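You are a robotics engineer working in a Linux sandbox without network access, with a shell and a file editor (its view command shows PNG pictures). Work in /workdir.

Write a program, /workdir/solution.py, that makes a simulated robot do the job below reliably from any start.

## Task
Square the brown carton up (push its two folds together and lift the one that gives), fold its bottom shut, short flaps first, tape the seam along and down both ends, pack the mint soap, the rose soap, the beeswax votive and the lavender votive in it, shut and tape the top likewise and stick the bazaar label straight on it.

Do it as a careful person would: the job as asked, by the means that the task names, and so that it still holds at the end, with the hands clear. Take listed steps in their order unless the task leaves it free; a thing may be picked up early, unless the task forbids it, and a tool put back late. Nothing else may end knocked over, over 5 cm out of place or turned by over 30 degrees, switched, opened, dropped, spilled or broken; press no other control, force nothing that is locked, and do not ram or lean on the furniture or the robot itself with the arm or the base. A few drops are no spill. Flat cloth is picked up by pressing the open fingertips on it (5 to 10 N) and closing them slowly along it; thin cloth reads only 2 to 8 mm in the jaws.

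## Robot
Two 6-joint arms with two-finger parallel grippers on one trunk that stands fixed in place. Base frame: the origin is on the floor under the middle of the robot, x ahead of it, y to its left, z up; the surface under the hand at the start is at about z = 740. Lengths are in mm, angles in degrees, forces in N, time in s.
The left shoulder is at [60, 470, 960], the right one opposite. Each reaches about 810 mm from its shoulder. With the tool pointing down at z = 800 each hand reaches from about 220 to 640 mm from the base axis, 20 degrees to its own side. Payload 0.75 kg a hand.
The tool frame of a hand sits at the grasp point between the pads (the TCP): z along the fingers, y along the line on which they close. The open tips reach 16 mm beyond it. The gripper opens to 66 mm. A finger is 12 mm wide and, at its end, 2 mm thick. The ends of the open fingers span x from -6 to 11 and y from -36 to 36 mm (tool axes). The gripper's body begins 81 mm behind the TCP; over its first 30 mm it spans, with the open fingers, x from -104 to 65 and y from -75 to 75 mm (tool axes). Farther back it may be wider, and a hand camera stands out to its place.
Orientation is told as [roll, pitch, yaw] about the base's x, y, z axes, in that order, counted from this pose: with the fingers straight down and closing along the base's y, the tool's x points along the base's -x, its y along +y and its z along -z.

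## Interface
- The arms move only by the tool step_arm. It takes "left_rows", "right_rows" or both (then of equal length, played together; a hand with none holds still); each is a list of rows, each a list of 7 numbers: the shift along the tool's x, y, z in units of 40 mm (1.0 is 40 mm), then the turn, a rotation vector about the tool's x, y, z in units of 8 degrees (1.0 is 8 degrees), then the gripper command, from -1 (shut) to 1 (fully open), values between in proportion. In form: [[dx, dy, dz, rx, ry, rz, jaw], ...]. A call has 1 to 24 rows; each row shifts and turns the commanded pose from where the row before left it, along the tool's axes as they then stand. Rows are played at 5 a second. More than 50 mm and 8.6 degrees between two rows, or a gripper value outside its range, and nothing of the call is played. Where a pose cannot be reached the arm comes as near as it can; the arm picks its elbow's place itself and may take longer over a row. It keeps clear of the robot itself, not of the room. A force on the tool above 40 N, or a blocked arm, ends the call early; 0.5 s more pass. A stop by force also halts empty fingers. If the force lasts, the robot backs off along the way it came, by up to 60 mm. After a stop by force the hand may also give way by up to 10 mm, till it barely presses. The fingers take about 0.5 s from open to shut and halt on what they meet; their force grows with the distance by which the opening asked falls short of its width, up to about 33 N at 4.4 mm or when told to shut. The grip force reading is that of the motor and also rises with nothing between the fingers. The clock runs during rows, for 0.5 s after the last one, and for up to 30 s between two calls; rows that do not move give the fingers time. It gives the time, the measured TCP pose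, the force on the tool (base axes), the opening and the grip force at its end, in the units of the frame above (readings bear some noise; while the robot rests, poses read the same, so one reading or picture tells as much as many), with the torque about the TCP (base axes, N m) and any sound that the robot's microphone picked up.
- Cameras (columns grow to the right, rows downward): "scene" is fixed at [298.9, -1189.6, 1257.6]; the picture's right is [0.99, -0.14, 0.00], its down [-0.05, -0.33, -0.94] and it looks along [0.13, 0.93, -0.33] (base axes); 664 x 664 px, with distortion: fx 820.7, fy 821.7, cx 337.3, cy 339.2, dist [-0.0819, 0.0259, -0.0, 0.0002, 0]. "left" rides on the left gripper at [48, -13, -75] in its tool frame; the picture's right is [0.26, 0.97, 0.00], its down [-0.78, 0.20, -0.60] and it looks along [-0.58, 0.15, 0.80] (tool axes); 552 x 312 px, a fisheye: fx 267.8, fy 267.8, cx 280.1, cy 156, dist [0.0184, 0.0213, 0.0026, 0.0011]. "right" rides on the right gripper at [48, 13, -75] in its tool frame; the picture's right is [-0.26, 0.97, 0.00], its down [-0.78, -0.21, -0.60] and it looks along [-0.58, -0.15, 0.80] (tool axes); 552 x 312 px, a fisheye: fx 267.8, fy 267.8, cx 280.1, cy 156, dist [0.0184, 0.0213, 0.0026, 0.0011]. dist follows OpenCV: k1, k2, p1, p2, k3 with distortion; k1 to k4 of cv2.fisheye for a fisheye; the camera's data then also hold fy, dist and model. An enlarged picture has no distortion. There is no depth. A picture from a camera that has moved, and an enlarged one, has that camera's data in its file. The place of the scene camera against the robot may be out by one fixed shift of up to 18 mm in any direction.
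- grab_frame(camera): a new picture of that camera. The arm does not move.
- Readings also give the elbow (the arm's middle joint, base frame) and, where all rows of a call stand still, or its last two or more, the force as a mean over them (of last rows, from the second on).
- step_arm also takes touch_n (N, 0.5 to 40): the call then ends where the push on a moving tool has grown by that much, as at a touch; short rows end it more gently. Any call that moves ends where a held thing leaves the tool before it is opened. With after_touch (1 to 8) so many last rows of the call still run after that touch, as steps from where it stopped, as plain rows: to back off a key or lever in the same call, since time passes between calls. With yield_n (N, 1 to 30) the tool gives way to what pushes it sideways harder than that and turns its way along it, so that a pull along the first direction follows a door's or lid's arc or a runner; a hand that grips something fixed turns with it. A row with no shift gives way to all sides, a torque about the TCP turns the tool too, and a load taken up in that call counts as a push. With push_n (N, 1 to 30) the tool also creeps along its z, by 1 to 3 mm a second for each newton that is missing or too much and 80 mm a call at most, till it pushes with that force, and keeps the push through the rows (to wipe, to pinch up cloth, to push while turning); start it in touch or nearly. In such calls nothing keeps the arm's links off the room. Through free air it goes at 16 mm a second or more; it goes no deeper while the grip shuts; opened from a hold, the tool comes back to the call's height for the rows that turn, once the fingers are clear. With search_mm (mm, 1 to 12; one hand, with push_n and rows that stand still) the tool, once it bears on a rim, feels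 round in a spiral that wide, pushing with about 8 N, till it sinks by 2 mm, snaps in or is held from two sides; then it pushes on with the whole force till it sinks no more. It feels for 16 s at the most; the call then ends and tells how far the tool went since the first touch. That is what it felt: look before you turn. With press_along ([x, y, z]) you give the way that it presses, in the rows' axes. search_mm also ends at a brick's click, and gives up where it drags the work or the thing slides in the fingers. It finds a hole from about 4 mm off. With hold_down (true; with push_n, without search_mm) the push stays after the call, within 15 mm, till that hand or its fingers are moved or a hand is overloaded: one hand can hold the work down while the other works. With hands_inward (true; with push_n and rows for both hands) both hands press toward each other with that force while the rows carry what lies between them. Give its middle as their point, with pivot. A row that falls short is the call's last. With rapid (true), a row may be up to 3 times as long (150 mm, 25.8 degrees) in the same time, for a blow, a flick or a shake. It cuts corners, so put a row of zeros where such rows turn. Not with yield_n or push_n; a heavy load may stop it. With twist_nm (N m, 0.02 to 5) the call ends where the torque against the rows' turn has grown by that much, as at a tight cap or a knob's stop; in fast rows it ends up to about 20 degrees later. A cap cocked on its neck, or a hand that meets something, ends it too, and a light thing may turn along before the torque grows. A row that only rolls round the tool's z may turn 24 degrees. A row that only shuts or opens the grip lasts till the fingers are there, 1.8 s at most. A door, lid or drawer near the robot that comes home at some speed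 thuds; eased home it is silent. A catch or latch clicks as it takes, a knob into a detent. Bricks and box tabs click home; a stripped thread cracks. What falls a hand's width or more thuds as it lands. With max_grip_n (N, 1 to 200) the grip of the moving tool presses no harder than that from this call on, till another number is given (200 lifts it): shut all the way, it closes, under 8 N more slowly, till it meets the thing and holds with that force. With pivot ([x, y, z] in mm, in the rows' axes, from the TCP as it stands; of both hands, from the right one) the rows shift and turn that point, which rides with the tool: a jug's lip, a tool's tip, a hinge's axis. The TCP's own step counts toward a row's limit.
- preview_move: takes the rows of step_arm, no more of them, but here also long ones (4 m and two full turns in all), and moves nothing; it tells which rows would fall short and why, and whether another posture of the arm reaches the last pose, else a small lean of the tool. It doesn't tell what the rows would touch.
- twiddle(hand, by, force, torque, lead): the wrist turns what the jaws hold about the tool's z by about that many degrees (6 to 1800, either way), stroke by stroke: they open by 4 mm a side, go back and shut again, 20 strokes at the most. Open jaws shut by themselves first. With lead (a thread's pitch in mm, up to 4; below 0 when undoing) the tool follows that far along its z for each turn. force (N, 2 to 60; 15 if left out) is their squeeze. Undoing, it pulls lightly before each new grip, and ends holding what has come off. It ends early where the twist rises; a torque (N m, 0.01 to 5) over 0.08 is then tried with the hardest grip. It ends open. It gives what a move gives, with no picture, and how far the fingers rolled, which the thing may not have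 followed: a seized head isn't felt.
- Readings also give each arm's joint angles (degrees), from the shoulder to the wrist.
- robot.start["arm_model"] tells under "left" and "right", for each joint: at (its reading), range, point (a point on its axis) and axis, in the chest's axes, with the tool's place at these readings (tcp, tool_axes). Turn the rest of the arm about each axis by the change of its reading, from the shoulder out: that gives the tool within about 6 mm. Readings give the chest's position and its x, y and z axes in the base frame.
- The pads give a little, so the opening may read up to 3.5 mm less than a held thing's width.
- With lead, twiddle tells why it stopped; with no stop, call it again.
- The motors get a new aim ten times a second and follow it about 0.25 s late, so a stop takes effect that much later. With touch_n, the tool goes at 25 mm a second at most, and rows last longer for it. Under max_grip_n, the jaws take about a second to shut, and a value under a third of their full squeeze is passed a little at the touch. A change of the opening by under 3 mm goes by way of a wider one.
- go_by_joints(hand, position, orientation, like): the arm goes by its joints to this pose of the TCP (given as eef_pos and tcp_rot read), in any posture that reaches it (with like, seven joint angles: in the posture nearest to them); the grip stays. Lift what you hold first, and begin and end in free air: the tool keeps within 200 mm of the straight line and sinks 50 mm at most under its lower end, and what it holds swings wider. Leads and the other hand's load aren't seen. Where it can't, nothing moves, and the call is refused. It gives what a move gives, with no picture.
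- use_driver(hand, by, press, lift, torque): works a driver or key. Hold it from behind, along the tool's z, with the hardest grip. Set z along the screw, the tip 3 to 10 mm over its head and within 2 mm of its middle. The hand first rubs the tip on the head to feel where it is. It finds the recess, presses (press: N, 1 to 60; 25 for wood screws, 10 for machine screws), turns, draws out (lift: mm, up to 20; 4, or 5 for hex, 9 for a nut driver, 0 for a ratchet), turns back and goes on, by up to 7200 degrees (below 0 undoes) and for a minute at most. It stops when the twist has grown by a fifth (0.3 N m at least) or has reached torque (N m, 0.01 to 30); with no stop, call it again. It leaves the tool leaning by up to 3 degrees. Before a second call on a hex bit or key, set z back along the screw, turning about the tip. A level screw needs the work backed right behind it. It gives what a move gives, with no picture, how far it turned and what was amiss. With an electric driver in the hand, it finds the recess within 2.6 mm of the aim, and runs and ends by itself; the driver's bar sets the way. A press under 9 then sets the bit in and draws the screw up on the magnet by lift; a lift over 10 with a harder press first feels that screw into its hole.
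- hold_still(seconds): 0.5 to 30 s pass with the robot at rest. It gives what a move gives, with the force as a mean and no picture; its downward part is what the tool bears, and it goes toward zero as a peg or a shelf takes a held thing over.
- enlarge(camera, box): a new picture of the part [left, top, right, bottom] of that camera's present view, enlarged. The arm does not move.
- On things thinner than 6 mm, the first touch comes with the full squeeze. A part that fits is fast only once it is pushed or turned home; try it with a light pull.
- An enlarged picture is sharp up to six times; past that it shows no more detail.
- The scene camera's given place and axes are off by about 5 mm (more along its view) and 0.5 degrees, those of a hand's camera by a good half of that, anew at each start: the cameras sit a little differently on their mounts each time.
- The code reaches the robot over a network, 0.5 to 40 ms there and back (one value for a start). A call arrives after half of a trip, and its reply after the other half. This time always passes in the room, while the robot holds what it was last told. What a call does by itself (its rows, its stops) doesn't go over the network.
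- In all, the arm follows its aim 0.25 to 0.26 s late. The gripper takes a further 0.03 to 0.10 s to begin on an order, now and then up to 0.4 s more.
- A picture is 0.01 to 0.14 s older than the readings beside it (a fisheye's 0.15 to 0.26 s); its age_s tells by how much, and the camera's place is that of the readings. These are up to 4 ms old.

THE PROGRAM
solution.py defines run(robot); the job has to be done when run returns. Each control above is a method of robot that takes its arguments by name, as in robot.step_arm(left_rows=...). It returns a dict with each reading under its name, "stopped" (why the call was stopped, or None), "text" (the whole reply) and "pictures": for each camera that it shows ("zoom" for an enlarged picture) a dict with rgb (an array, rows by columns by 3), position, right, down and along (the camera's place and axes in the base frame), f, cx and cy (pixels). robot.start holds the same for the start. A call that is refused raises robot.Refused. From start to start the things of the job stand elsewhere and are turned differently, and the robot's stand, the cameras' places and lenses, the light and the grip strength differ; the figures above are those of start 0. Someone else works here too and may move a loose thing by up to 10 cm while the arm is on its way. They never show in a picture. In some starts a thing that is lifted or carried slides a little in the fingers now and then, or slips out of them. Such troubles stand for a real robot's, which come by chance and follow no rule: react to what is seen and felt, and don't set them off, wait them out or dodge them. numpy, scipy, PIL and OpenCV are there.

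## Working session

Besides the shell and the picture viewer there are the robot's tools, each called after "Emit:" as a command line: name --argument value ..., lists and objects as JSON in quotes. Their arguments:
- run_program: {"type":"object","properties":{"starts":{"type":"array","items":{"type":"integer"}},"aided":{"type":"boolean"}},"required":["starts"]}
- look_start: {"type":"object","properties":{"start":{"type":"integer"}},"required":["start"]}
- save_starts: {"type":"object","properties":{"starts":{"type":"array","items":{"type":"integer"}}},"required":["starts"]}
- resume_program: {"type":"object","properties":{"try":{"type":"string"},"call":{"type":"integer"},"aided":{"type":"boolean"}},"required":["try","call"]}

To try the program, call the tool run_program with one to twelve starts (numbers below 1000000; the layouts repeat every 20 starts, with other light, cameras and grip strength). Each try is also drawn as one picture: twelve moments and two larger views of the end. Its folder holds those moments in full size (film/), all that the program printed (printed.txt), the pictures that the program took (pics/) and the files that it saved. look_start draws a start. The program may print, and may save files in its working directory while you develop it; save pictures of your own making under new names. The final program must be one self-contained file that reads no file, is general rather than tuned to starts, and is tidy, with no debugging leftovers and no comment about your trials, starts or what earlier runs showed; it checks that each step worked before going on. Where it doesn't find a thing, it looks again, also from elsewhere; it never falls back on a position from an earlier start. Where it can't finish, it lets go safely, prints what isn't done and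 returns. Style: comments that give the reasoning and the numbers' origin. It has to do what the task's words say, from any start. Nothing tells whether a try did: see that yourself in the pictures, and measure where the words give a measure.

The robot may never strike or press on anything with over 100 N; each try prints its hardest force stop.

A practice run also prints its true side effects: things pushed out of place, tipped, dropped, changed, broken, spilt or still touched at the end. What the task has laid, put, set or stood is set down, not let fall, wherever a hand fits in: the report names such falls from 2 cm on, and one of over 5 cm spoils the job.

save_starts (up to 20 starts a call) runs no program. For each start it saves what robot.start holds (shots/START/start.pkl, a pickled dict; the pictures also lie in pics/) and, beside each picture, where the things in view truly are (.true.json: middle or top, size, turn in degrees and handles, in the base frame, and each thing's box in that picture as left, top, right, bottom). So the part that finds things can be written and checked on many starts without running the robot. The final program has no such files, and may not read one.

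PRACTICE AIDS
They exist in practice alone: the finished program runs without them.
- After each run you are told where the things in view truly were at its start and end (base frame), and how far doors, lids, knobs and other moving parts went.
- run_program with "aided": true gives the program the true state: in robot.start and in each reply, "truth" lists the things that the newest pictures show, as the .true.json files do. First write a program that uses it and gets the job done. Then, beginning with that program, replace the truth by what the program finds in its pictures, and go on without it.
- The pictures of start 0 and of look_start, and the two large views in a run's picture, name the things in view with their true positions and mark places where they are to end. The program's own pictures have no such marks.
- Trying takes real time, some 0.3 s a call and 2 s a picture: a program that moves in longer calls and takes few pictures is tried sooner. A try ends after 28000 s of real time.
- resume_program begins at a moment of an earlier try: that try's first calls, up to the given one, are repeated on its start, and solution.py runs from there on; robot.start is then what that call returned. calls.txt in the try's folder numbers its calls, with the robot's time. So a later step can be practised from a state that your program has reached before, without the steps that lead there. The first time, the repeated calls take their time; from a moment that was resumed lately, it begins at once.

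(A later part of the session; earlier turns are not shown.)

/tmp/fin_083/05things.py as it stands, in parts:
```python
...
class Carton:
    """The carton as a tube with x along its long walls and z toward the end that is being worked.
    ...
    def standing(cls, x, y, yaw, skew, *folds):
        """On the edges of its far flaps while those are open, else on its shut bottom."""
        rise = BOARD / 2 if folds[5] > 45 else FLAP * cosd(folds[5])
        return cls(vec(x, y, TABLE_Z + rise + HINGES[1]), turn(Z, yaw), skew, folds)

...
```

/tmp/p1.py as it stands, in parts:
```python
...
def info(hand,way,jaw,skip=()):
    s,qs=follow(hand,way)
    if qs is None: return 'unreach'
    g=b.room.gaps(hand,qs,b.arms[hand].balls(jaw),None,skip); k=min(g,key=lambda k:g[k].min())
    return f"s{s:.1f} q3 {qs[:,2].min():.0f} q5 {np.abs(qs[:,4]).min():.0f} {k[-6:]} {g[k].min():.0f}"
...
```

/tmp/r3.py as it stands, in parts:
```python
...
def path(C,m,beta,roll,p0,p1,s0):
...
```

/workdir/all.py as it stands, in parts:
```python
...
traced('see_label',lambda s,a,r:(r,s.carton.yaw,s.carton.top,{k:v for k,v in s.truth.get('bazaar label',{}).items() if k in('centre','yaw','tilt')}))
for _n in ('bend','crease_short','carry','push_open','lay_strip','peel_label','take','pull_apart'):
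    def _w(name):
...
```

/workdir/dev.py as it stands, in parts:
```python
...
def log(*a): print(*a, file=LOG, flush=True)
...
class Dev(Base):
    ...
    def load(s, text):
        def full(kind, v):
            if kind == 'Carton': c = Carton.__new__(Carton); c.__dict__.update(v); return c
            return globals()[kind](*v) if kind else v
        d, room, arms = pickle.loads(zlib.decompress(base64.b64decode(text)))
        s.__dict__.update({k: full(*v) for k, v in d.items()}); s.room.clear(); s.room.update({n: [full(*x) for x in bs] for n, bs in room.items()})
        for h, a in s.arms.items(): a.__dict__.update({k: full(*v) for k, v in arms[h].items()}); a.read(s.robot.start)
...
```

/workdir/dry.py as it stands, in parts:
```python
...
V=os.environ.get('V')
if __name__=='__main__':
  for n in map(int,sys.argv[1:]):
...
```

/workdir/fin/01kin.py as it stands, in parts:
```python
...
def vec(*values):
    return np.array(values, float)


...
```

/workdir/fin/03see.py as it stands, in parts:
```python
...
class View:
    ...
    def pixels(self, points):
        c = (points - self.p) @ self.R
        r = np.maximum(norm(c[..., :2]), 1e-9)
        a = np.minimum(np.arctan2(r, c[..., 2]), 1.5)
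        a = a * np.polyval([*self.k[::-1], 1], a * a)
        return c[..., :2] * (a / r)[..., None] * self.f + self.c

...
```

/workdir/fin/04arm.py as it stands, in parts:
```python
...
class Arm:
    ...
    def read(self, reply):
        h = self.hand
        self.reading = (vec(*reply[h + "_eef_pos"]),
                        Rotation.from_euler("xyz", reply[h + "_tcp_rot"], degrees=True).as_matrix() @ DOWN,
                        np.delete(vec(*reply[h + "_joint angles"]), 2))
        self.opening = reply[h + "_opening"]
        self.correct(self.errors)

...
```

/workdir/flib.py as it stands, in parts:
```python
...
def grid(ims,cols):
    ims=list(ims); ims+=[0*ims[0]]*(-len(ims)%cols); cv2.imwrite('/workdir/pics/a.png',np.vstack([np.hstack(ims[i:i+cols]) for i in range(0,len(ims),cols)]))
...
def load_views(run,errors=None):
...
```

```bash
cd /workdir; cp -r fin fin_087; for s in 0 1 2 4 5; do echo "== $s"; grep -v ' see \[' runs/087_start$s/log.txt | grep -v "bend a flap: gap\|heard\|press_wall" | sed 's/| inside.*walls/walls/; s/^ *//; s/  */ /g; s/np.float64//g; s/crease_short/cr/; s/bend left/bL/; s/bend right/bR/;s/ votive//;s/ soap//' | cut -c1-150 | awk '/reach the left fold|push_open/{next} {printf "%s; ", $0} END{print ""}' | sed "s/fold the bottom's short flaps walls[^;]*;//" ; done
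```

```text
== 0
[104] bL 0; [130] bL 0; [157] cr 0; [167] carry False; [182] bR 2; [201] cr 2; [212] t=434  [212] bL 3; [212] carry False; [255] bR 1; [271] carry False; [310] lay_strip; [368] lay_strip True ; [390] carry True; [406] pull_apart; [423] carry False; [441] pull_apart; [458] t=993 spread the top's long flaps walls [87.4, 87.4, 92.6] bottom [89.9, 89.9, 90.2, 90.2] top [-0.0, 0.0, -30.3, -23.5]; [458] take mint; [466] left set the mint down: gap 23 worth 9 az -105 lean 28; [481] take mint; [491] right set the mint down: gap 6 worth -8 az 69 lean 26; [505] see_packed True 0; [510] t=1081 pack the mint [ 33.9 -21.6 -32.4] yaw 26 tilt 5; [510] take rose; [520] left set the rose down: gap 23 worth 9 az -105 lean 15; [535] take rose; [545] right set the rose down: gap 6 worth 2 az -119 lean 26; [558] see_packed True 0; [563] t=1174 pack the rose [-34.7 22.7 -32.4] yaw 19 tilt 0; [563] take beeswax; [571] left set the beeswax down: gap 29 worth 9 az -105 lean 28; [583] take beeswax; [593] right set the beeswax down: gap 3 worth -15 az 18 lean 26; [606] see_packed True 0; [611] t=1250 pack the beeswax [-20.2 -39.4 -28.4] yaw -159 tilt 7; [611] take lavender; [621] left set the lavender down: gap 29 worth 9 az -105 lean 24; [637] take lavender; [645] right set the lavender down: gap 6 worth 3 az -162 lean 26; [661] see_packed True 0; [666] t=1348 pack the lavender [ 24.9 46.3 -28.4] yaw -66 tilt 6; [667] bL 0; [694] cr 0; [703] cr 0; [713] cr 0; [720] bR 2; [737] cr 2; [748] t=1517 fold the top's short flaps walls [87.4, 87.4, 92.6] bottom [89.7, 89.7, 90.0, 90.0] top [88.0, 91.9, -30.1, -23.4]; [763] bL 3; [787] bR 1; [807] carry False; [809] left shift the carton: gap -7 worth -41 az -73 lean 72; [843] lay_strip; [898] lay_strip False ; [943] lay_strip; [994] lay_strip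 False ; [1019] trouble in shut and tape the top : the carton is not seen standing; [1052] SKIP shut and tape the top lay_strip; [1075] t=2156 shut and tape the top walls [87.4, 87.4, 92.6] bottom [89.7, 89.7, 90.1, 90.0] top [90.1, 90.1, 90.3, 90.3]; [1076] peel_label; [1094] see_label ((1.0760907182214225), (130.47958815107617), array([ 397. , -196.9, 844.8]), {'centre': [414.0, -188.0, 967.0], 'yaw': -140.0, 'tilt'; [1113] see_label ((1.4105272740646058), (130.47958815107617), array([ 397. , -196.9, 844.8]), {'centre': [403.0, -165.0, 845.0], 'yaw': -139.0, 'tilt'; [1115] t=2242 DONE; 
== 1
[44] take lavender; [50] left set the lavender down: gap 29 worth 9 az -105 lean 28; [61] take rose; [71] right set the rose down: gap 23 worth 9 az 75 lean 24; [156] bL 0; [183] bL 0; [214] cr 0; [222] carry False; [237] bR 2; [258] cr 2; [269] t=510  [269] bL 3; [269] carry False; [310] bR 1; [326] carry False; [361] lay_strip; [419] lay_strip True ; [444] carry True; [462] pull_apart; [479] carry False; [499] carry False; [519] carry False; [532] trouble in spread the top's long flaps : the left arm stays short of [ 320. 240. 1090.]; [557] carry False; [573] carry False; [590] pull_apart; [608] t=1246 spread the top's long flaps walls [87.4, 87.4, 92.6] bottom [89.8, 89.8, 90.2, 90.1] top [0.8, 0.4, -31.0, -24.5]; [608] take mint; [616] left set the mint down: gap 15 worth 9 az -105 lean 28; [631] take mint; [638] left set the mint down: gap 15 worth 10 az -105 lean 28; [651] take mint; [656] left set the mint down: gap 15 worth 10 az -105 lean 28; [670] take mint; [675] left set the mint down: gap 15 worth 10 az -105 lean 28; [689] take mint; [695] left set the mint down: gap 15 worth 10 az -105 lean 28; [707] SKIP pack the mint take; [711] t=1356 pack the mint [ 220.1 -146.7 -39.4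] yaw 34 tilt 0; [711] take rose; [719] right set the rose down: gap 11 worth 6 az -111 lean 26; [735] see_packed True 0; [740] t=1404 pack the rose [-29.5 21. -32.4] yaw -154 tilt 5; [740] take beeswax; [749] right set the beeswax down: gap 3 worth -11 az 8 lean 30; [762] see_packed True 0; [767] t=1452 pack the beeswax [-19.9 -48.9 -28.4] yaw 0 tilt 7; [767] take lavender; [775] left set the lavender down: gap 29 worth 9 az -105 lean 28; [787] take lavender; [797] right set the lavender down: gap 2 worth -3 az -162 lean 26; [812] see_packed True 0; [817] t=1535 pack the lavender [ 19.6 32.1 -28.4] yaw -17 tilt 6; [818] bL 0; [839] cr 0; [848] cr 0; [856] bR 2; [877] cr 2; [888] cr 2; [899] t=1703 fold the top's short flaps walls [87.4, 87.4, 92.6] bottom [89.7, 89.7, 90.0, 90.0] top [85.3, 85.4, -30.7, -24.3]; [915] bL 3; [937] bR 1; [955] carry False; [973] carry False; [975] left shift the carton: gap -8 worth -44 az -76 lean 72; [978] trouble in shut and tape the top : the left arm stays short of [231. -31. 862.]; [997] bL 3; [997] carry False; [998] left shift the carton: gap -7 worth -42 az -76 lean 72; [1042] carry False; [1044] left shift the carton: gap -4 worth -28 az -76 lean 72; [1062] carry False; [1064] left shift the carton: gap -5 worth -31 az -76 lean 72; [1080] SKIP shut and tape the top carry; [1084] t=2104 shut and tape the top walls [88.8, 88.8, 91.2] bottom [89.7, 89.7, 89.9, 89.9] top [87.7, 87.2, 47.2, 39.1]; [1085] peel_label; [1113] see_label ((2.0203665310554584), (133.86115039648985), array([ 343. , -125.9, 844.8]), {'centre': [361.0, -110.0, 971.0], 'yaw': -135.0, 'tilt'; [1135] see_label (None, (133.86115039648985), array([ 343. , -125.9, 844.8]), {'centre': [350.0, -89.0, 881.0], 'yaw': -140.0, 'tilt': 37}) 0; [1135] trouble in rub the label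 down : the label does not lie straight on the carton; [1158] see_label ((-1.6246450391565475), (129.31856706803924), array([ 329.4, -113.1, 844.8]), {'centre': [362.0, -95.0, 881.0], 'yaw': -141.0, 'tilt'; [1162] t=2285 DONE; 
== 2
[44] take beeswax; [53] left set the beeswax down: gap 27 worth 9 az -75 lean 28; [64] take lavender; [70] left set the lavender down: gap 13 worth 8 az 0 lean 40; [140] bL 0; [166] bL 0; [196] cr 0; [206] carry False; [224] bR 2; [244] cr 2; [254] t=475  [254] bL 3; [254] carry False; [295] bR 1; [316] carry False; [355] lay_strip; [412] lay_strip True ; [440] carry True; [460] pull_apart; [478] t=943 spread the top's long flaps walls [87.4, 87.4, 92.6] bottom [89.9, 89.9, 90.2, 90.2] top [0.0, -0.0, -18.8, -20.2]; [478] take mint; [485] left set the mint down: gap 23 worth 9 az -105 lean 15; [499] take mint; [509] right set the mint down: gap 9 worth -9 az 64 lean 26; [525] see_packed True 0; [530] t=1028 pack the mint [ 33.5 -30.4 -32.4] yaw -155 tilt 0; [530] take rose; [540] left set the rose down: gap 23 worth 9 az -105 lean 28; [553] take rose; [563] right set the rose down: gap 7 worth 3 az -124 lean 26; [578] see_packed True 0; [583] t=1108 pack the rose [-42.5 21.4 -32.4] yaw -163 tilt 0; [583] take beeswax; [593] left set the beeswax down: gap 29 worth 9 az -105 lean 28; [607] take beeswax; [614] take beeswax; [623] left set the beeswax down: gap 29 worth 9 az -105 lean 28; [636] take beeswax; [645] right set the beeswax down: gap -1 worth -11 az 3 lean 26; [661] see_packed True 0; [666] t=1225 pack the beeswax [-23.8 -34.9 -28.4] yaw 92 tilt 6; [666] take lavender; [672] take lavender; [680] right set the lavender down: gap 3 worth -2 az -167 lean 30; [694] see_packed True 0; [699] t=1287 pack the lavender [ 15.2 40.4 -28.4] yaw 48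 tilt 6; [700] bL 0; [726] cr 0; [735] cr 0; [744] bR 2; [766] cr 2; [779] t=1446 fold the top's short flaps walls [87.4, 87.4, 92.6] bottom [89.7, 89.7, 90.0, 90.0] top [89.2, 91.1, -18.7, -20.1]; [794] bL 3; [813] bR 1; [833] carry False; [872] lay_strip; [928] lay_strip False ; [972] lay_strip; [1029] lay_strip False ; [1075] SKIP shut and tape the top lay_strip; [1099] t=2004 shut and tape the top walls [87.4, 87.4, 92.6] bottom [89.7, 89.7, 90.0, 90.0] top [90.3, 90.1, 90.3, 90.3]; [1100] peel_label; [1116] see_label ((0.026676449162238214), (132.2823310842014), array([ 395.5, -192.8, 844.8]), {'centre': [416.0, -184.0, 970.0], 'yaw': -139.0, 'tilt; [1136] see_label ((2.2542459089539477), (132.2823310842014), array([ 395.5, -192.8, 844.8]), {'centre': [407.0, -160.0, 845.0], 'yaw': -136.0, 'tilt':; [1138] t=2090 DONE; 
== 4
[45] take mint; [54] left set the mint down: gap 13 worth 9 az -105 lean 28; [69] take lavender; [79] right set the lavender down: gap 29 worth 9 az 15 lean 28; [91] take rose; [98] left set the rose down: gap 23 worth 9 az -105 lean 24; [169] bL 0; [192] bL 0; [223] cr 0; [234] bR 2; [250] cr 2; [263] t=477  [263] bL 3; [263] carry False; [309] bR 1; [329] carry False; [373] lay_strip; [429] lay_strip False ; [473] lay_strip; [528] lay_strip True ; [554] carry True; [575] pull_apart; [594] t=1118 spread the top's long flaps walls [87.4, 87.4, 92.6] bottom [89.9, 89.9, 90.2, 90.2] top [0.4, -0.0, -16.6, -24.6]; [594] take mint; [600] take mint; [610] left set the mint down: gap 15 worth 9 az -105 lean 28; [625] take mint; [635] right set the mint down: gap 9 worth -4 az 64 lean 26; [650] see_packed True 0; [655] t=1221 pack the mint [ 35. -24. -32.4] yaw -154 tilt 5; [655] take rose; [665] left set the rose down: gap 22 worth 9 az -105 lean 28; [677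] take rose; [687] right set the rose down: gap 11 worth 7 az -116 lean 26; [701] see_packed True 0; [706] t=1301 pack the rose [-27.2 30.2 -32.4] yaw 27 tilt 5; [706] take beeswax; [715] left set the beeswax down: gap 29 worth 9 az -90 lean 28; [730] take beeswax; [740] right set the beeswax down: gap -1 worth -7 az 2 lean 26; [754] see_packed True 0; [759] t=1382 pack the beeswax [-15.4 -36.4 -28.4] yaw -113 tilt 6; [759] take lavender; [765] right set the lavender down: gap -0 worth -4 az -167 lean 26; [780] see_packed True 0; [785] t=1439 pack the lavender [ 26.3 47.3 -28.4] yaw -167 tilt 7; [786] bL 0; [810] cr 0; [818] bR 2; [836] cr 2; [847] t=1561 fold the top's short flaps walls [87.4, 87.4, 92.6] bottom [89.7, 89.7, 90.0, 90.0] top [88.2, 88.8, -16.5, -24.4]; [863] bL 3; [886] bR 1; [904] carry False; [943] lay_strip; [1002] lay_strip False ; [1049] lay_strip; [1100] lay_strip False ; [1142] SKIP shut and tape the top lay_strip; [1163] t=2104 shut and tape the top walls [87.5, 87.5, 92.5] bottom [89.7, 89.7, 90.0, 90.0] top [90.3, 90.2, 90.3, 90.3]; [1164] peel_label; [1182] see_label ((1.4416502564704103), (132.75119313945115), array([ 426.3, -202. , 844.8]), {'centre': [451.0, -189.0, 965.0], 'yaw': -136.0, 'tilt'; [1206] see_label ((-1.4686594546018057), (132.75119313945115), array([ 426.3, -202. , 844.8]), {'centre': [434.0, -166.0, 845.0], 'yaw': -139.0, 'tilt; [1208] t=2194 DONE; 
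== 5
[43] take beeswax; [49] left set the beeswax down: gap 29 worth 9 az -105 lean 28; [117] bL 0; [145] bL 0; [175] cr 0; [183] bR 2; [183] carry False; [217] cr 2; [221] STOP stopped in row 14 (right hand): the held thing left the tool; the commanded pose; [226] t=450  [226] bL 3; [226] carry False; [266] bR 1; [284] carry False; [326] lay_strip; [381] lay_strip True ; [409] carry True; [431] pull_apart; [451] t=928 spread the top's long flaps walls [87.4, 87.4, 92.6] bottom [89.9, 89.9, 90.2, 90.2] top [0.9, -0.0, -16.1, -24.6]; [451] take mint; [460] right set the mint down: gap 7 worth -9 az 67 lean 26; [476] see_packed True 0; [481] t=986 pack the mint [ 31.7 -21.9 -32.4] yaw 27 tilt 5; [481] take rose; [490] left set the rose down: gap 23 worth 9 az -105 lean 28; [503] take rose; [526] take rose; [534] left set the rose down: gap 23 worth 9 az -105 lean 28; [548] take rose; [556] left set the rose down: gap 23 worth 10 az -105 lean 28; [570] take rose; [578] left set the rose down: gap 23 worth 10 az -105 lean 28; [589] SKIP pack the rose take; [593] t=1149 pack the rose [ 195.5 -156.6 -39.4] yaw 35 tilt 0; [593] take beeswax; [601] left set the beeswax down: gap 29 worth 9 az -105 lean 28; [614] take beeswax; [624] right set the beeswax down: gap -0 worth -8 az 6 lean 26; [642] see_packed True 0; [647] t=1224 pack the beeswax [-19.7 -40.3 -28.4] yaw 57 tilt 6; [647] take lavender; [654] take lavender; [654] left grip the lavender: gap 1 worth -8 az -22 lean 43; [666] take lavender; [677] left set the lavender down: gap 29 worth 10 az 0 lean 0; [694] take lavender; [704] right set the lavender down: gap 6 worth 2 az -163 lean 26; [722] see_packed True 0; [727] t=1364 pack the lavender [ 13.4 27.2 -31.4] yaw 165 tilt 0; [728] bL 0; [757] cr 0; [763] bR 2; [784] cr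 2; [796] t=1504 fold the top's short flaps walls [87.4, 87.4, 92.6] bottom [89.7, 89.7, 90.0, 90.0] top [87.9, 91.6, -16.1, -24.5]; [812] bL 3; [841] bR 1; [860] carry False; [901] lay_strip; [958] lay_strip False ; [998] trouble in shut and tape the top : the carton is not seen standing; [1034] lay_strip; [1091] lay_strip False ; [1136] SKIP shut and tape the top lay_strip; [1161] t=2184 shut and tape the top walls [87.5, 87.5, 92.5] bottom [89.7, 89.7, 90.0, 90.0] top [90.1, 90.1, 90.3, 90.3]; [1162] peel_label; [1179] see_label ((0.8297449122189562), (131.91626894375182), array([ 399.2, -193.2, 844.8]), {'centre': [425.0, -179.0, 967.0], 'yaw': -138.0, 'tilt'; [1202] see_label ((-1.4013829842579923), (131.91626894375182), array([ 399.2, -193.2, 844.8]), {'centre': [408.0, -160.0, 845.0], 'yaw': -140.0, 'tilt; [1204] t=2273 DONE; 
```

```bash
cd /workdir && cat > sum.sh <<'E'
#!/bin/bash
# sum.sh run starts... : condensed logs
r=$1; shift
for s in "$@"; do echo "== $s"; grep -v ' see \[' runs/${r}_start$s/log.txt | grep -v "bend a flap: gap\|heard\|press_wall\|left set the\|see_packed True\|reach the left fold\|lay_strip$" | sed 's/| inside.*top \[/[/; s/^ *//; s/  */ /g; s/np.float64//g; s/crease_short /cr/; s/bend left /bL/; s/bend right /bR/;s/ votive//;s/ soap//; s/carry False/C/; s/carry True/FLIP/; s/right set the .* down://; s/see_label (*\([-0-9.]\{3,4\}\|None\).*/label \1/; s/lean [0-9]*$//; s/t=\([0-9]*\) [a-z '"'"']*/t\1 /; s/^\[[0-9]*\] \(bL\|bR\|cr\|C$\|gap\|push_open\|label\)/\1/; s/push_open/P/' | cut -c1-130 | awk '{printf "%s; ", $0} END{print ""}' ; done
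E
chmod +x sum.sh; ./sum.sh 087 7 9 12 14 18; cat /tmp/a5.py
```

```text
== 7
[43] take rose; P; bL0; bL0; cr0; C; bR2; cr2; [222] t450 [1.2, -0.0, 0.0, 1.2]; bL3; C; bR1; C; [372] lay_strip True ; [395] FLIP; [415] pull_apart; [432] t913 [0.8, 0.1, -19.6, -22.3]; [432] take mint; [451] take mint; [461]  gap 8 worth -9 az 66 ; [480] t998 [ 34.9 -32.1 -32.4] yaw 27 tilt 5; [480] take rose; [499] take rose; [509]  gap 5 worth 2 az -128 ; [527] t1079 [-31.8 15. -32.4] yaw 13 tilt 2; [527] take beeswax; [545] take beeswax; [555]  gap -1 worth -11 az 5 ; [573] t1154 [-17.1 -45.8 -28.4] yaw -7 tilt 6; [573] take lavender; [596] take lavender; [606]  gap 0 worth -3 az -164 ; [628] t1245 [ 23.5 32. -28.4] yaw 105 tilt 6; bL0; cr0; bR2; cr2; [693] t1370 [86.8, 91.8, -19.4, -22.1]; bL3; bR1; C; [751] left shift the carton: gap -4 worth -32 az -74 ; [838] lay_strip False ; [945] lay_strip False ; [1016] t1948 [90.2, 90.4, 90.3, 90.3]; [1017] peel_label; label 1.05; label 0.00; [1059] t2037 DONE; 
== 9
[49] take lavender; [56]  gap 13 worth 9 az 150 ; P; bL0; bL0; bL0; C; cr0; [228] STOP stopped in row 14 (right hand): the force on the tool passed its limit at 40 N (; [228] trouble in fold the bottom's short flaps : the right hand was stopped: stopped in row 14 (right hand): the force on the tool; cr0; bR2; cr2; [292] t574 [-0.0, 0.0, 0.4, 1.1]; bL3; C; bR1; C; [442] lay_strip False ; [539] lay_strip False ; 
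== 12
[44] take lavender; [53] STOP stopped in row 3 (left hand): the held thing left the tool; the commanded pose i; [57] take lavender; [57] left grip the lavender: gap -2 worth -20 az -26 ; P; bL0; cr0; C; bR2; cr2; [208] t423 [-0.0, -0.0, 0.1, 1.3]; bL3; C; bR1; C; [356] lay_strip True ; [382] FLIP; [400] pull_apart; [419] t866 [-0.0, 0.0, -16.4, -24.4]; [419] take mint; [426] take mint; [441] take mint; [451]  gap 10 worth -8 az 66 ; [472] t958 [ 28.1 -42.9 -32.4] yaw -154 tilt 6; [472] take rose; [496] take rose; [506]  gap 10 worth 5 az -114 ; [524] t1045 [-42. 18.5 -32.4] yaw 26 tilt 6; [524] take beeswax; [533]  gap 3 worth -8 az 5 ; [552] t1093 [-27.5 -53.3 -28.4] yaw -74 tilt 6; [552] take lavender; [561]  gap 4 worth -0 az -165 ; [583] t1151 [ 13.4 27.2 -28.4] yaw -4 tilt 6; bL0; cr0; cr0; bR2; cr2; [659] t1306 [86.3, 89.4, -16.3, -24.3]; bL3; bR1; C; [818] lay_strip False ; [921] lay_strip False ; [992] t1893 [90.4, 90.4, 90.3, 90.3]; [993] peel_label; [1047] trouble in lay the label on : the label could not be taken; [1060] peel_label; [1104] trouble in lay the label on : the label could not be taken; [1121] peel_label; [1155] trouble in lay the label on : the label could not be taken; [1155] TROUBLE lay the label on the label could not be taken; 
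== 14
[44] take mint; P; bL0; bL0; cr0; [194] STOP stopped in row 14 (right hand): the held thing left the tool; the commanded pose; C; bR2; cr2; [242] t468 [1.2, -0.0, 0.1, 1.3]; bL3; C; bR1; C; [397] lay_strip True ; [422] FLIP; [442] pull_apart; C; [473] t985 [0.7, 0.1, -25.7, -18.9]; [473] take mint; [482]  gap 8 worth -8 az 69 ; [502] t1038 [ 29.7 -25.6 -32.4] yaw 26 tilt 5; [502] take rose; [525] take rose; [543] take rose; [554]  gap 7 worth 4 az -120 ; [572] t1138 [-34.5 19.8 -20.4] yaw -162 tilt 21; [572] take beeswax; [579]  gap 0 worth -11 az 8 ; [598] t1185 [-23.2 -44.6 -28.4] yaw -117 tilt 7; [598] take lavender; [617] take lavender; [627]  gap 1 worth -3 az -162 ; [646] t1268 [ 19.5 37.1 -28.4] yaw 147 tilt 6; bL0; cr0; bR2; cr2; [714] t1401 [87.4, 84.9, -25.7, -18.9]; bL3; bR1; [870] lay_strip False ; C; [985] lay_strip False ; [1055] t2026 [90.8, 90.7, 90.4, 90.3]; [1056] peel_label; [1068] trouble in lay the label on : the label could not be taken; [1082] peel_label; [1095] trouble in lay the label on : the label could not be taken; [1109] peel_label; [1122] trouble in lay the label on : the label could not be taken; [1122] TROUBLE lay the label on the label could not be taken; 
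== 18
[44] take mint; [53]  gap 23 worth 9 az 75 ; [64] take beeswax; [72]  gap 30 worth 10 az 75 ; [84] take lavender; [92]  gap 27 worth 9 az 45 ; [107] take rose; P; bL0; bL0; cr0; C; bR2; cr2; [294] t535 [0.0, -0.0, 0.8, 1.0]; bL3; C; bR1; C; [445] lay_strip True ; [467] FLIP; [486] pull_apart; C; [519] t1022 [0.0, -0.0, -16.6, -23.9]; [519] take mint; [528]  gap 10 worth -5 az 69 ; [550] t1076 [ 32.1 -23.3 -32.4] yaw -156 tilt 5; [550] take rose; [573] take rose; [583]  gap 9 worth 5 az -119 ; [604] t1157 [-34.5 31.5 -32.4] yaw -164 tilt 6; [604] take beeswax; [613]  gap -0 worth -12 az 8 ; [633] t1209 [-24. -38. -28.4] yaw 129 tilt 7; [633] take lavender; [639]  gap 3 worth -1 az -162 ; [663] t1270 [ 21.1 46.1 -28.4] yaw 105 tilt 6; bL0; cr0; bR2; cr2; [731] t1410 [86.9, 91.6, -16.5, -23.9]; bL3; bR1; C; [887] lay_strip False ; [991] lay_strip False ; [1060] t2010 [90.3, 90.3, 90.3, 90.3]; [1061] peel_label; label 1.98; label -1.7; [1104] t2099 DONE; 
import pickle,sys,numpy as np
tr=pickle.load(open(f'/workdir/runs/{sys.argv[1]}/tape.pkl','rb'))
a,b=(int(x) for x in sys.argv[2:4]) if len(sys.argv)>2 else (0,9999)
out=[]
for n,m,w,o,h in tr:
    if a<=n<=b: out.append(f"{n} {','.join(f'{x:g}' for x in m)} > {','.join(str(int(x)) for x in w)} o{o:.1f} {h}")
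print(' | '.join(out))
```

```bash
cd /workdir && python3 /tmp/a5.py 087_start0 310 368; echo; python3 /tmp/a5.py 087_start0 843 898; echo; python3 /tmp/a5.py 087_start7 770 838; ls runs/087_start7/*.jpg
```

```text
317 -145,-52,15 > -143,-3,-48 o21.6  | 320 -122,-52,15,3 > -128,3,-56 o21.7  | 321 -122,-52,15,4.25 > -126,2,-56 o21.7  | 322 -122,-52,15,5.5 > -124,1,-56 o21.7  | 323 -122,-52,15,6.75 > -123,2,-56 o22.0  | 324 -122,-52,15,8 > -121,2,-56 o22.2  | 325 -122,-52,15,9.25 > -119,1,-55 o22.3  | 326 -122,-52,15,10.5 > -115,0,-56 o22.6  | 327 -122,-52,15,11.75 > -113,1,-55 o22.6  | 328 -122,-52,15,13 > -113,1,-55 o22.6  | 329 -122,-52,15,14.25 > -113,0,-55 o22.6  | 330 -122,-10,12,14.25 > -112,-1,-14 o22.6 rip | 331 -122,-6,10,14.25 > -112,-1,-9 o22.6 rip | 332 -122,-3,10,14.25 > -112,-1,-6 o22.6  | 333 -122,0,10,14.25 > -112,-2,-4 o22.6  | 334 -122,3,10,14.25 > -112,-2,0 o22.6  | 335 -122,6,10,14.25 > -112,-2,1 o22.6  | 336 -122,9,10,14.25 > -107,-5,12 o22.6 rip | 337 -122,12,10,14.25 > -106,-5,13 o22.6  | 338 -122,15,10,14.25 > -68,-10,23 o22.0  | 339 -96,5,5,0,4 > -96,-2,14 o21.9  | 340 0,5,-15,1,4 > 0,-1,15 o21.9 rip, rip, rip | 345 88,6,-60,0,2 > 88,1,10 o22.0 rip, rip | 347 92,6,-60,1,2 > 89,1,9 o22.0  | 348 96,6,-60,1,2 > 95,1,9 o22.0  | 349 100,6,-60,1,2 > 98,1,9 o22.0  | 350 104,6,-60,1,2 > 102,1,8 o22.0 rip | 351 108,6,-60,1,2 > 106,1,9 o22.0  | 352 112,6,-60,1,2 > 111,1,8 o22.0  | 353 116,6,-60,1,2 > 114,1,8 o22.0  | 354 120,6,-60,1,2 > 129,5,-4 o21.4  | 355 120,-8,-62 > 127,3,-17 o21.8  | 356 122,-8,-62,-3 > 125,3,-17 o21.8  | 357 122,-8,-62,-4.25 > 125,3,-17 o21.8  | 358 122,-8,-62,-5.5 > 124,3,-17 o21.9  | 359 122,-8,-62,-6.75 > 122,3,-17 o21.9 rip | 360 122,-8,-62,-8 > 122,2,-18 o21.9  | 361 122,-8,-62,-9.25 > 120,2,-18 o21.9  | 362 122,-8,-62,-10.5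 > 118,2,-18 o22.0  | 363 122,-8,-62,-11.75 > 117,2,-18 o22.1  | 364 122,-8,-62,-13 > 114,1,-19 o22.6  | 365 122,-8,-62,-14.25 > 113,1,-19 o22.7  | 366 122,-52,-62,-14.25 > 112,2,-61 o22.7 rip | 367 140,70,-40 > 145,2,61 o22.7 snap

849 -145,-52,15 > -148,-2,-47 o22.4  | 853 -122,-52,15,3 > -131,1,-55 o22.5 rip, snap, rip | 854 -122,-52,15,4.25 > -128,0,-55 o22.5  | 855 -122,-52,15,5.5 > -127,0,-54 o22.0  | 856 -122,-52,15,6.75 > -126,-1,-54 o22.0  | 857 -122,-52,15,8 > -122,-1,-54 o22.3  | 858 -122,-52,15,9.25 > -119,-1,-54 o22.8  | 859 -122,-52,15,10.5 > -117,-2,-54 o22.9  | 860 -122,-52,15,11.75 > -117,-1,-54 o23.0  | 861 -122,-52,15,13 > -117,-1,-54 o23.0  | 862 -122,-52,15,14.25 > -117,-1,-54 o23.0  | 863 -122,-10,12,14.25 > -115,-1,-14 o23.2 snap, rip, rip | 864 -122,-6,10,14.25 > -114,-2,-9 o23.2  | 865 -122,-3,10,14.25 > -114,-1,-6 o23.2  | 866 -122,0,10,14.25 > -114,-1,-4 o23.2  | 867 -122,3,10,14.25 > -114,-1,0 o23.2  | 868 -122,6,10,14.25 > -104,-8,12 o23.2 rip | 869 -122,9,10,14.25 > -79,-10,19 o21.7  | 870 -96,5,5,0,4 > -92,-2,11 o21.8 rip | 871 0,5,-15,1,4 > 2,-2,13 o21.8 rip, rip, rip | 876 88,6,-60,0,2 > 89,1,12 o21.9 rip, rip, rip | 878 92,6,-60,1,2 > 92,2,11 o21.9  | 879 96,6,-60,1,2 > 96,2,11 o21.9 rip | 880 100,6,-60,1,2 > 100,2,11 o21.9  | 881 104,6,-60,1,2 > 104,2,10 o21.9  | 882 108,6,-60,1,2 > 108,2,10 o21.9  | 883 112,6,-60,1,2 > 122,6,-1 o21.4  | 884 112,-8,-62 > 120,4,-15 o21.9  | 885 122,-8,-62,-3 > 122,5,-14 o21.9  | 886 122,-8,-62,-4.25 > 121,5,-14 o21.9  | 887 122,-8,-62,-5.5 > 120,4,-15 o21.9  | 888 122,-8,-62,-6.75 > 120,4,-15 o21.9  | 889 122,-8,-62,-8 > 119,4,-16 o21.9  | 890 122,-8,-62,-9.25 > 118,4,-16 o22.0  | 891 122,-8,-62,-10.5 > 116,5,-17 o22.1 rip | 892 122,-8,-62,-11.75 > 114,5,-17 o22.0  | 893 122,-8,-62,-13 > 113,5,-17 o22.1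  | 894 122,-8,-62,-14.25 > 110,6,-17 o22.4  | 895 122,-52,-62,-14.25 > 107,8,-62 o22.8  | 896 140,70,-40 > 146,6,62 o22.8  | 897 120,130,-30 > 127,4,126 o22.7 snap

790 -145,-52,15 > -148,-1,-46 o21.8  | 794 -122,-52,15,3 > -132,-1,-55 o21.8  | 795 -122,-52,15,4.25 > -130,-2,-55 o21.9  | 796 -122,-52,15,5.5 > -128,-1,-55 o21.7  | 797 -122,-52,15,6.75 > -126,-2,-55 o22.2  | 798 -122,-52,15,8 > -122,-2,-55 o22.8  | 799 -122,-52,15,9.25 > -118,-4,-55 o22.8  | 800 -122,-52,15,10.5 > -116,-3,-55 o22.7  | 801 -122,-52,15,11.75 > -111,-3,-55 o23.3  | 802 -122,-52,15,13 > -111,-3,-55 o23.3  | 803 -122,-52,15,14.25 > -109,-3,-55 o23.6  | 804 -122,-10,12,14.25 > -107,-3,-16 o23.7  | 805 -122,-6,10,14.25 > -106,-5,-10 o23.7  | 806 -122,-3,10,14.25 > -106,-4,-8 o23.7  | 807 -122,0,10,14.25 > -106,-4,-5 o23.7  | 808 -122,3,10,14.25 > -106,-4,-2 o23.7  | 809 -122,6,10,14.25 > -104,-6,4 o23.7  | 810 -122,9,10,14.25 > -100,-7,9 o23.7  | 811 -122,12,10,14.25 > -71,-10,18 o21.9  | 812 -96,5,5,0,4 > -95,-3,10 o22.0  | 813 0,5,-15,1,4 > 3,-4,11 o21.9  | 818 88,6,-60,0,2 > 88,2,10 o22.0  | 820 92,6,-60,1,2 > 90,2,10 o22.0  | 821 96,6,-60,1,2 > 95,3,9 o22.0  | 822 100,6,-60,1,2 > 98,3,9 o22.0  | 823 104,6,-60,1,2 > 112,4,3 o22.0  | 824 104,-8,-62 > 116,5,-19 o21.9  | 825 122,-8,-62,-3 > 118,5,-16 o21.9  | 826 122,-8,-62,-4.25 > 116,5,-16 o21.9  | 827 122,-8,-62,-5.5 > 116,5,-17 o21.9  | 828 122,-8,-62,-6.75 > 116,6,-17 o21.9  | 829 122,-8,-62,-8 > 115,5,-18 o21.9  | 830 122,-8,-62,-9.25 > 114,6,-19 o21.9  | 831 122,-8,-62,-10.5 > 113,6,-18 o22.0  | 832 122,-8,-62,-11.75 > 112,6,-18 o22.1  | 833 122,-8,-62,-13 > 108,6,-19 o22.4  | 834 122,-8,-62,-14.25 > 104,5,-19 o22.3  | 835 122,-52,-62,-14.25 > 99,8,-64 o23.2  | 836 140,70,-40 > 146,4,60 o22.4  | 837 120,130,-30 > 129,3,123 o22.4 
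runs/087_start7/s1017_hetop.jpg
runs/087_start7/s1058_ldown.jpg
runs/087_start7/s395_bottom.jpg
runs/087_start7/s629_votive.jpg
runs/087_start7/s994_skip.jpg
```

```bash
cd /workdir && python3 - <<'E'
import cv2,glob,numpy as np
ims=[]
for s in (0,2,4,7,18,5):
    f=glob.glob(f'/workdir/runs/087_start{s}/s*ldown.jpg')[0]; ims.append(cv2.resize(cv2.imread(f),(440,440))[60:400])
cv2.imwrite('/workdir/pics/a.png',np.vstack([np.hstack(ims[i:i+3]) for i in (0,3)]))
E
python3 - <<'E'
import pickle,glob
for s in (0,1,2,4,5,7,9,12,14,18):
    tr=pickle.load(open(f'/workdir/runs/087_start{s}/tape.pkl','rb')); line=''
    for n,m,w,o,h in tr:
        if m[:2]==(-145,-52): line+=f'\n {s} @{n} o{o:.1f}:'
        if h: line+=f' [{w[0]:.0f},{w[2]:.0f}]'+h.replace('rip','r').replace('snap','S').replace(', ','').replace(' ','')
    print(line,end='')
E
```

```text
 0 @317 o21.6: [-112,-14]r [-112,-9]r [-107,12]r [-0,15]rrr [88,10]rr [102,8]r [122,-17]r [112,-61]r [145,61]S
 0 @849 o22.4: [-131,-55]rSr [-115,-14]Srr [-104,12]r [-92,11]r [2,13]rrr [89,12]rrr [96,11]r [116,-17]r [127,126]S
 0 @948 o21.9: [-131,-56]r [-115,-15]Sr [-114,-11]r [-110,8]r [-95,11]r [2,12]rrr [88,11]rrr [146,62]S
 1 @368 o21.9: [-107,-16]r [-106,-11]r [-101,13]r [-95,15]r [-0,15]rrr [86,11]rrr [97,10]r [120,-20]r [109,-67]r [145,59]S
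 2 @362 o21.7: [-102,-14]r [-102,-8]r [-100,8]r [4,14]rrr [88,9]rr [100,8]r [121,-16]r [112,-61]r [148,62]S
 2 @877 o21.6: [-126,-57]r [-107,-15]Sr [-106,-10]r [-104,8]r [-1,14]rrr [88,7]rr [103,5]r [120,-20]r [111,-67]rSrr [145,58]S
 2 @977 o21.8: [-127,-53]r [-104,-15]Sr [-103,-9]r [-94,16]r [1,14]rrr [87,9]rr [102,8]r [119,-18]r [110,-66]rSrr [146,59]S
 4 @380 o21.7: [-100,-13]r [-98,-7]r [-96,15]r [-93,14]r [4,16]rrr [87,11]rr [146,64]S
 4 @478 o21.7: [-99,-9]rr [-95,12]r [9,15]rrr [92,11]rr [100,11]r [114,-57]r [149,68]S
 4 @950 o21.8: [-121,-56]r [-114,-56]r [-105,-14]rSr [-104,-9]r [-97,17]r [-96,15]r [-2,17]rr [89,5]rr [109,4]r [118,-21]r [109,-65]Sr [148,57]S
 4 @1054 o21.6: [-120,-57]r [-106,-15]Srr [-101,7]r [1,13]rrr [87,13]rrr [100,-56]S
 5 @331 o22.2: [-100,-15]r [-100,-8]r [-97,12]r [-93,14]r [-2,14]rr [90,5]rr [101,4]r [112,-19]r [108,-65]r [147,59]S
 5 @908 o21.8: [-119,-56]r [-96,13]Sr [-94,12]r [-3,12]rr [85,6]rr [102,6]r [111,-16]r [142,60]S
 5 @1041 o21.9: [-115,-55]r [-100,-16]rSr [-99,-10]r [-88,16]r [-94,13]r [2,13]rrr [92,8]rrr [148,63]S
 7 @326 o22.0: [-111,-15]r [-111,-11]r [-108,10]r [2,15]rrr [89,12]rrr [97,11]r [119,-15]r [110,-64]r [145,63]S
 7 @790 o21.8:
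 7 @893 o21.7: [-129,-55]r [-111,-56]r [-111,-17]rSr [-110,-11]r [-103,13]r [-7,14]rrr [87,13]rr [97,12]r [123,-15]r [101,-60]S
 9 @392 o22.0: [-97,-12]r [-96,-7]r [-92,14]r [-2,14]rrr [87,7]rr [103,6]r [109,-19]r [145,59]S
 9 @490 o21.9: [-98,-10]r [-97,-5]r [-92,15]r [2,15]rrr [90,9]rrr [102,8]r [116,-15]r [109,-17]r [147,64]S
 12 @306 o21.6: [-109,-9]rr [-103,12]r [5,15]rrr [90,11]rrr [101,10]r [122,-15]r [114,-61]r [148,63]S
 12 @765 o21.6: [-126,-55]r [-110,-18]Sr [-109,-12]r [-105,9]r [-2,14]rrr [85,10]rr [102,8]r [122,-20]r [113,-66]rSr [142,61]S
 12 @872 o21.9: [-124,-56]r [-111,-14]Sr [-111,-9]r [-101,13]r [-94,13]rr [2,15]rrr [91,10]rrr [100,8]r [121,-17]r [113,-65]rSr [148,61]S
 14 @345 o21.9: [-112,-13]r [-112,-9]r [-105,12]r [0,14]rrr [88,10]rr [100,9]r [122,-17]r [114,-63]r [145,63]S
 14 @820 o21.7: [-122,-55]r [-110,-14]Sr [-110,-10]r [-100,13]r [-95,12]rr [0,13]rrr [90,8]rrr [101,7]r [122,-17]r [115,-64]rSr [145,61]S
 14 @936 o21.7: [-121,-53]r [-111,-13]Srr [-103,11]r [-90,13]rr [5,14]rrr [90,9]rrr [101,8]r [123,-18]r [116,-65]rSr [148,63]S
 18 @394 o22.0: [-101,-11]rr [-96,13]r [4,15]rrr [89,10]rr [100,9]r [120,-15]r [112,-62]r [149,63]S
 18 @838 o21.9: [-122,-56]r [-106,-57]r [-103,-17]Sr [-103,-12]r [-94,14]r [-94,12]r [-4,13]rr [88,7]rr [99,-64]S
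 18 @940 o21.9: [-124,-59]r [-103,-58]r [-102,-18]rSr [-101,-12]r [-95,12]r [-95,12]r [-3,14]rr [85,8]rr [100,7]r [145,58]S
```

View /workdir/pics/a.png

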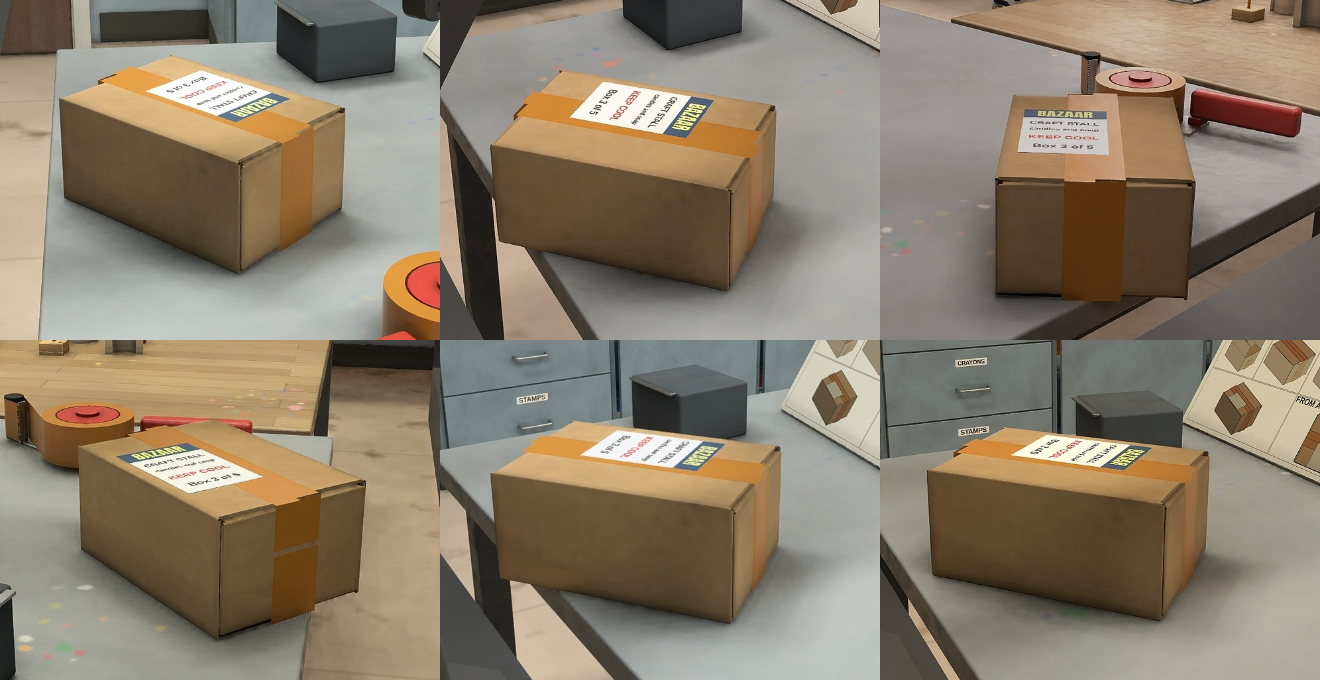

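```bash
cd /workdir && cat > /tmp/c6.py <<'E'
import sys; sys.path.insert(0,'/workdir')
from flib import *
def unfold(c,v,k=1.6):
    s,u=np.meshgrid(np.arange(-235,235,1/k),np.arange(-45,45,1/k))
    P=c.top+np.clip(s,-113.4,113.4)[...,None]*c.R[:,0]+u[...,None]*c.R[:,1]-Z*np.maximum(np.abs(s)-113.4,0)[...,None]
    px=v.pixels(P).astype(np.float32); im=cv2.remap(v.rgb[...,::-1],px[...,0],px[...,1],cv2.INTER_CUBIC)
    for x in range(-213,214,20): cv2.putText(im,str(abs(x)-113) if abs(x)>=113 else '',(int((x+235)*k)-6,10),0,.3,(255,0,0))
    cv2.putText(im,f"{v.info['n']} {v.hand}",(300,12),0,.4,(0,0,255))
    return im
import re
def seen(run):
    return [(int(m[1]),vec(*map(float,m[2].split()))) for m in re.finditer(r'\[(\d+)\] see \[(.*?)\]',open(f'/workdir/runs/{run}/log.txt').read())]
if __name__=='__main__':
  ims=[]
  for a in sys.argv[1:]:
    run,lo,hi=a.split(':'); V=load_views(run); S=[(n,x) for n,x in seen(run) if int(lo)<=n<=int(hi)]
    n,x=S[0]; up=V[[v.info['n'] for v in V].index(n)].info['stage'].endswith('top')
    v=[v for v in V if v.info['n']==n][0]; c=Carton.standing(*x,*[90*up]*4); ims.append(unfold(c,v)[:,:400]); print(run,n,x)
  grid(ims,3)
E
python3 /tmp/c6.py 087_start14:398:425 087_start14:871:900 087_start14:986:1020 087_start2:413:440 087_start2:929:960 087_start2:1030:1060 087_start0:369:390 087_start0:899:930 087_start7:839:870 087_start12:357:390 087_start12:819:850 087_start18:888:920
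```

```text
087_start14 416 [ 399. -197.  134.   88.   91.   82.   91.   82.]
087_start14 890 [ 384. -185.  132.   91.   95.   83.   86.   87.]
087_start14 1007 [ 398. -199.  134.   91.   96.   78.   80.   89.]
087_start2 436 [ 397. -196.  134.   88.   89.   84.   91.   84.]
087_start2 953 [ 394. -198.  134.   92.   85.   85.   91.   89.]
087_start2 1052 [ 397. -200.  133.   92.   85.   85.   91.   89.]
087_start0 388 [ 398. -196.  134.   88.   92.   85.   93.   92.]
087_start0 918 [ 393. -203.  133.   92.   89.   89.   95.   95.]
087_start7 864 [ 391. -200.  133.   92.   87.   55.   88.   53.]
087_start12 380 [ 398. -202.  133.   88.   88.   83.   88.   83.]
087_start12 841 [ 395. -201.  134.   92.   83.   72.   90.   88.]
087_start18 912 [ 394. -201.  132.   92.   85.   84.   88.   89.]
```

View /workdir/pics/a.png

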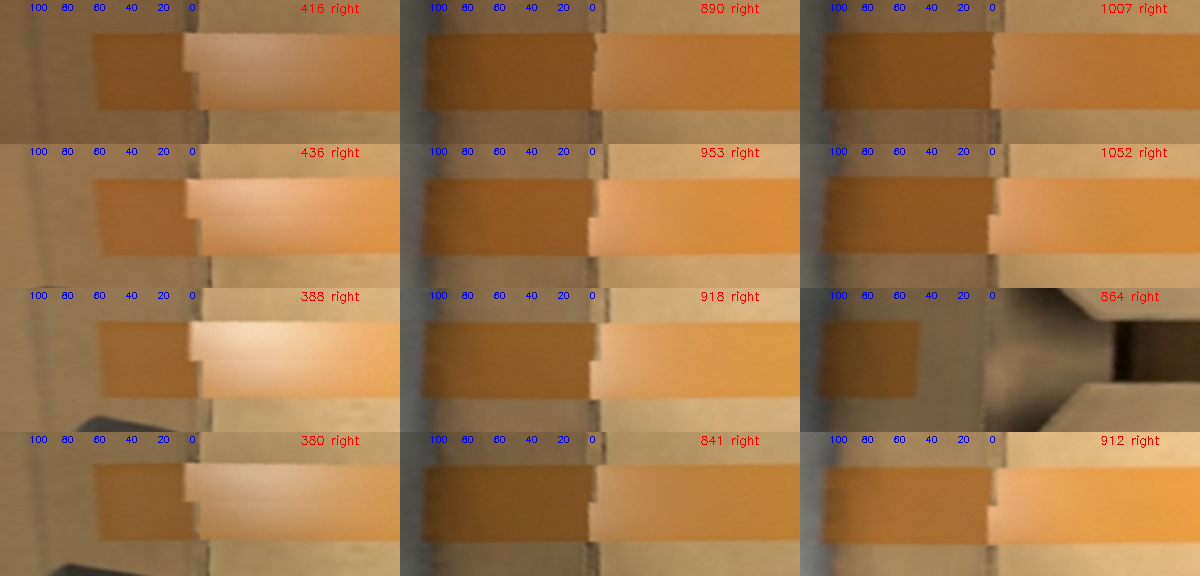

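```bash
cd /workdir && cat > /tmp/c7.py <<'E'
import sys; sys.path.insert(0,'/tmp'); from c6 import *
ims=[]
for a in sys.argv[1:]:
    run,lo,hi,tag=a.split(':'); V=load_views(run); S=[(n,x) for n,x in seen(run) if int(lo)<=n<=int(hi)]
    n,x=S[0]; v=[v for v in V if v.info['n']<=n and v.hand=='left'][-1]; up=v.info['stage'].endswith('top')
    c=Carton.standing(*x,*[90*up]*4); im=unfold(c,v)[:,-300:].copy(); cv2.putText(im,run[9:]+' '+tag,(3,138),0,.5,(0,0,255)); ims.append(im)
grid(ims,4)
E
python3 /tmp/c7.py 087_start14:398:425:B-rr 087_start2:413:440:B-rr 087_start9:443:480:B-r 087_start9:540:590:B-r,rr 087_start4:430:470:B-none 087_start4:529:560:B-r 087_start5:382:420:B-rr 087_start0:899:930:T-r 087_start5:959:1000:T-r 087_start18:888:920:T-none 087_start18:992:1030:T-none2 087_start7:946:990:T-r 087_start2:929:960:T-rrSrr 087_start4:1003:1040:T-rSr 087_start12:819:850:T-rrSr 087_start14:871:900:T-rrSr
```

```text
(no output)
```

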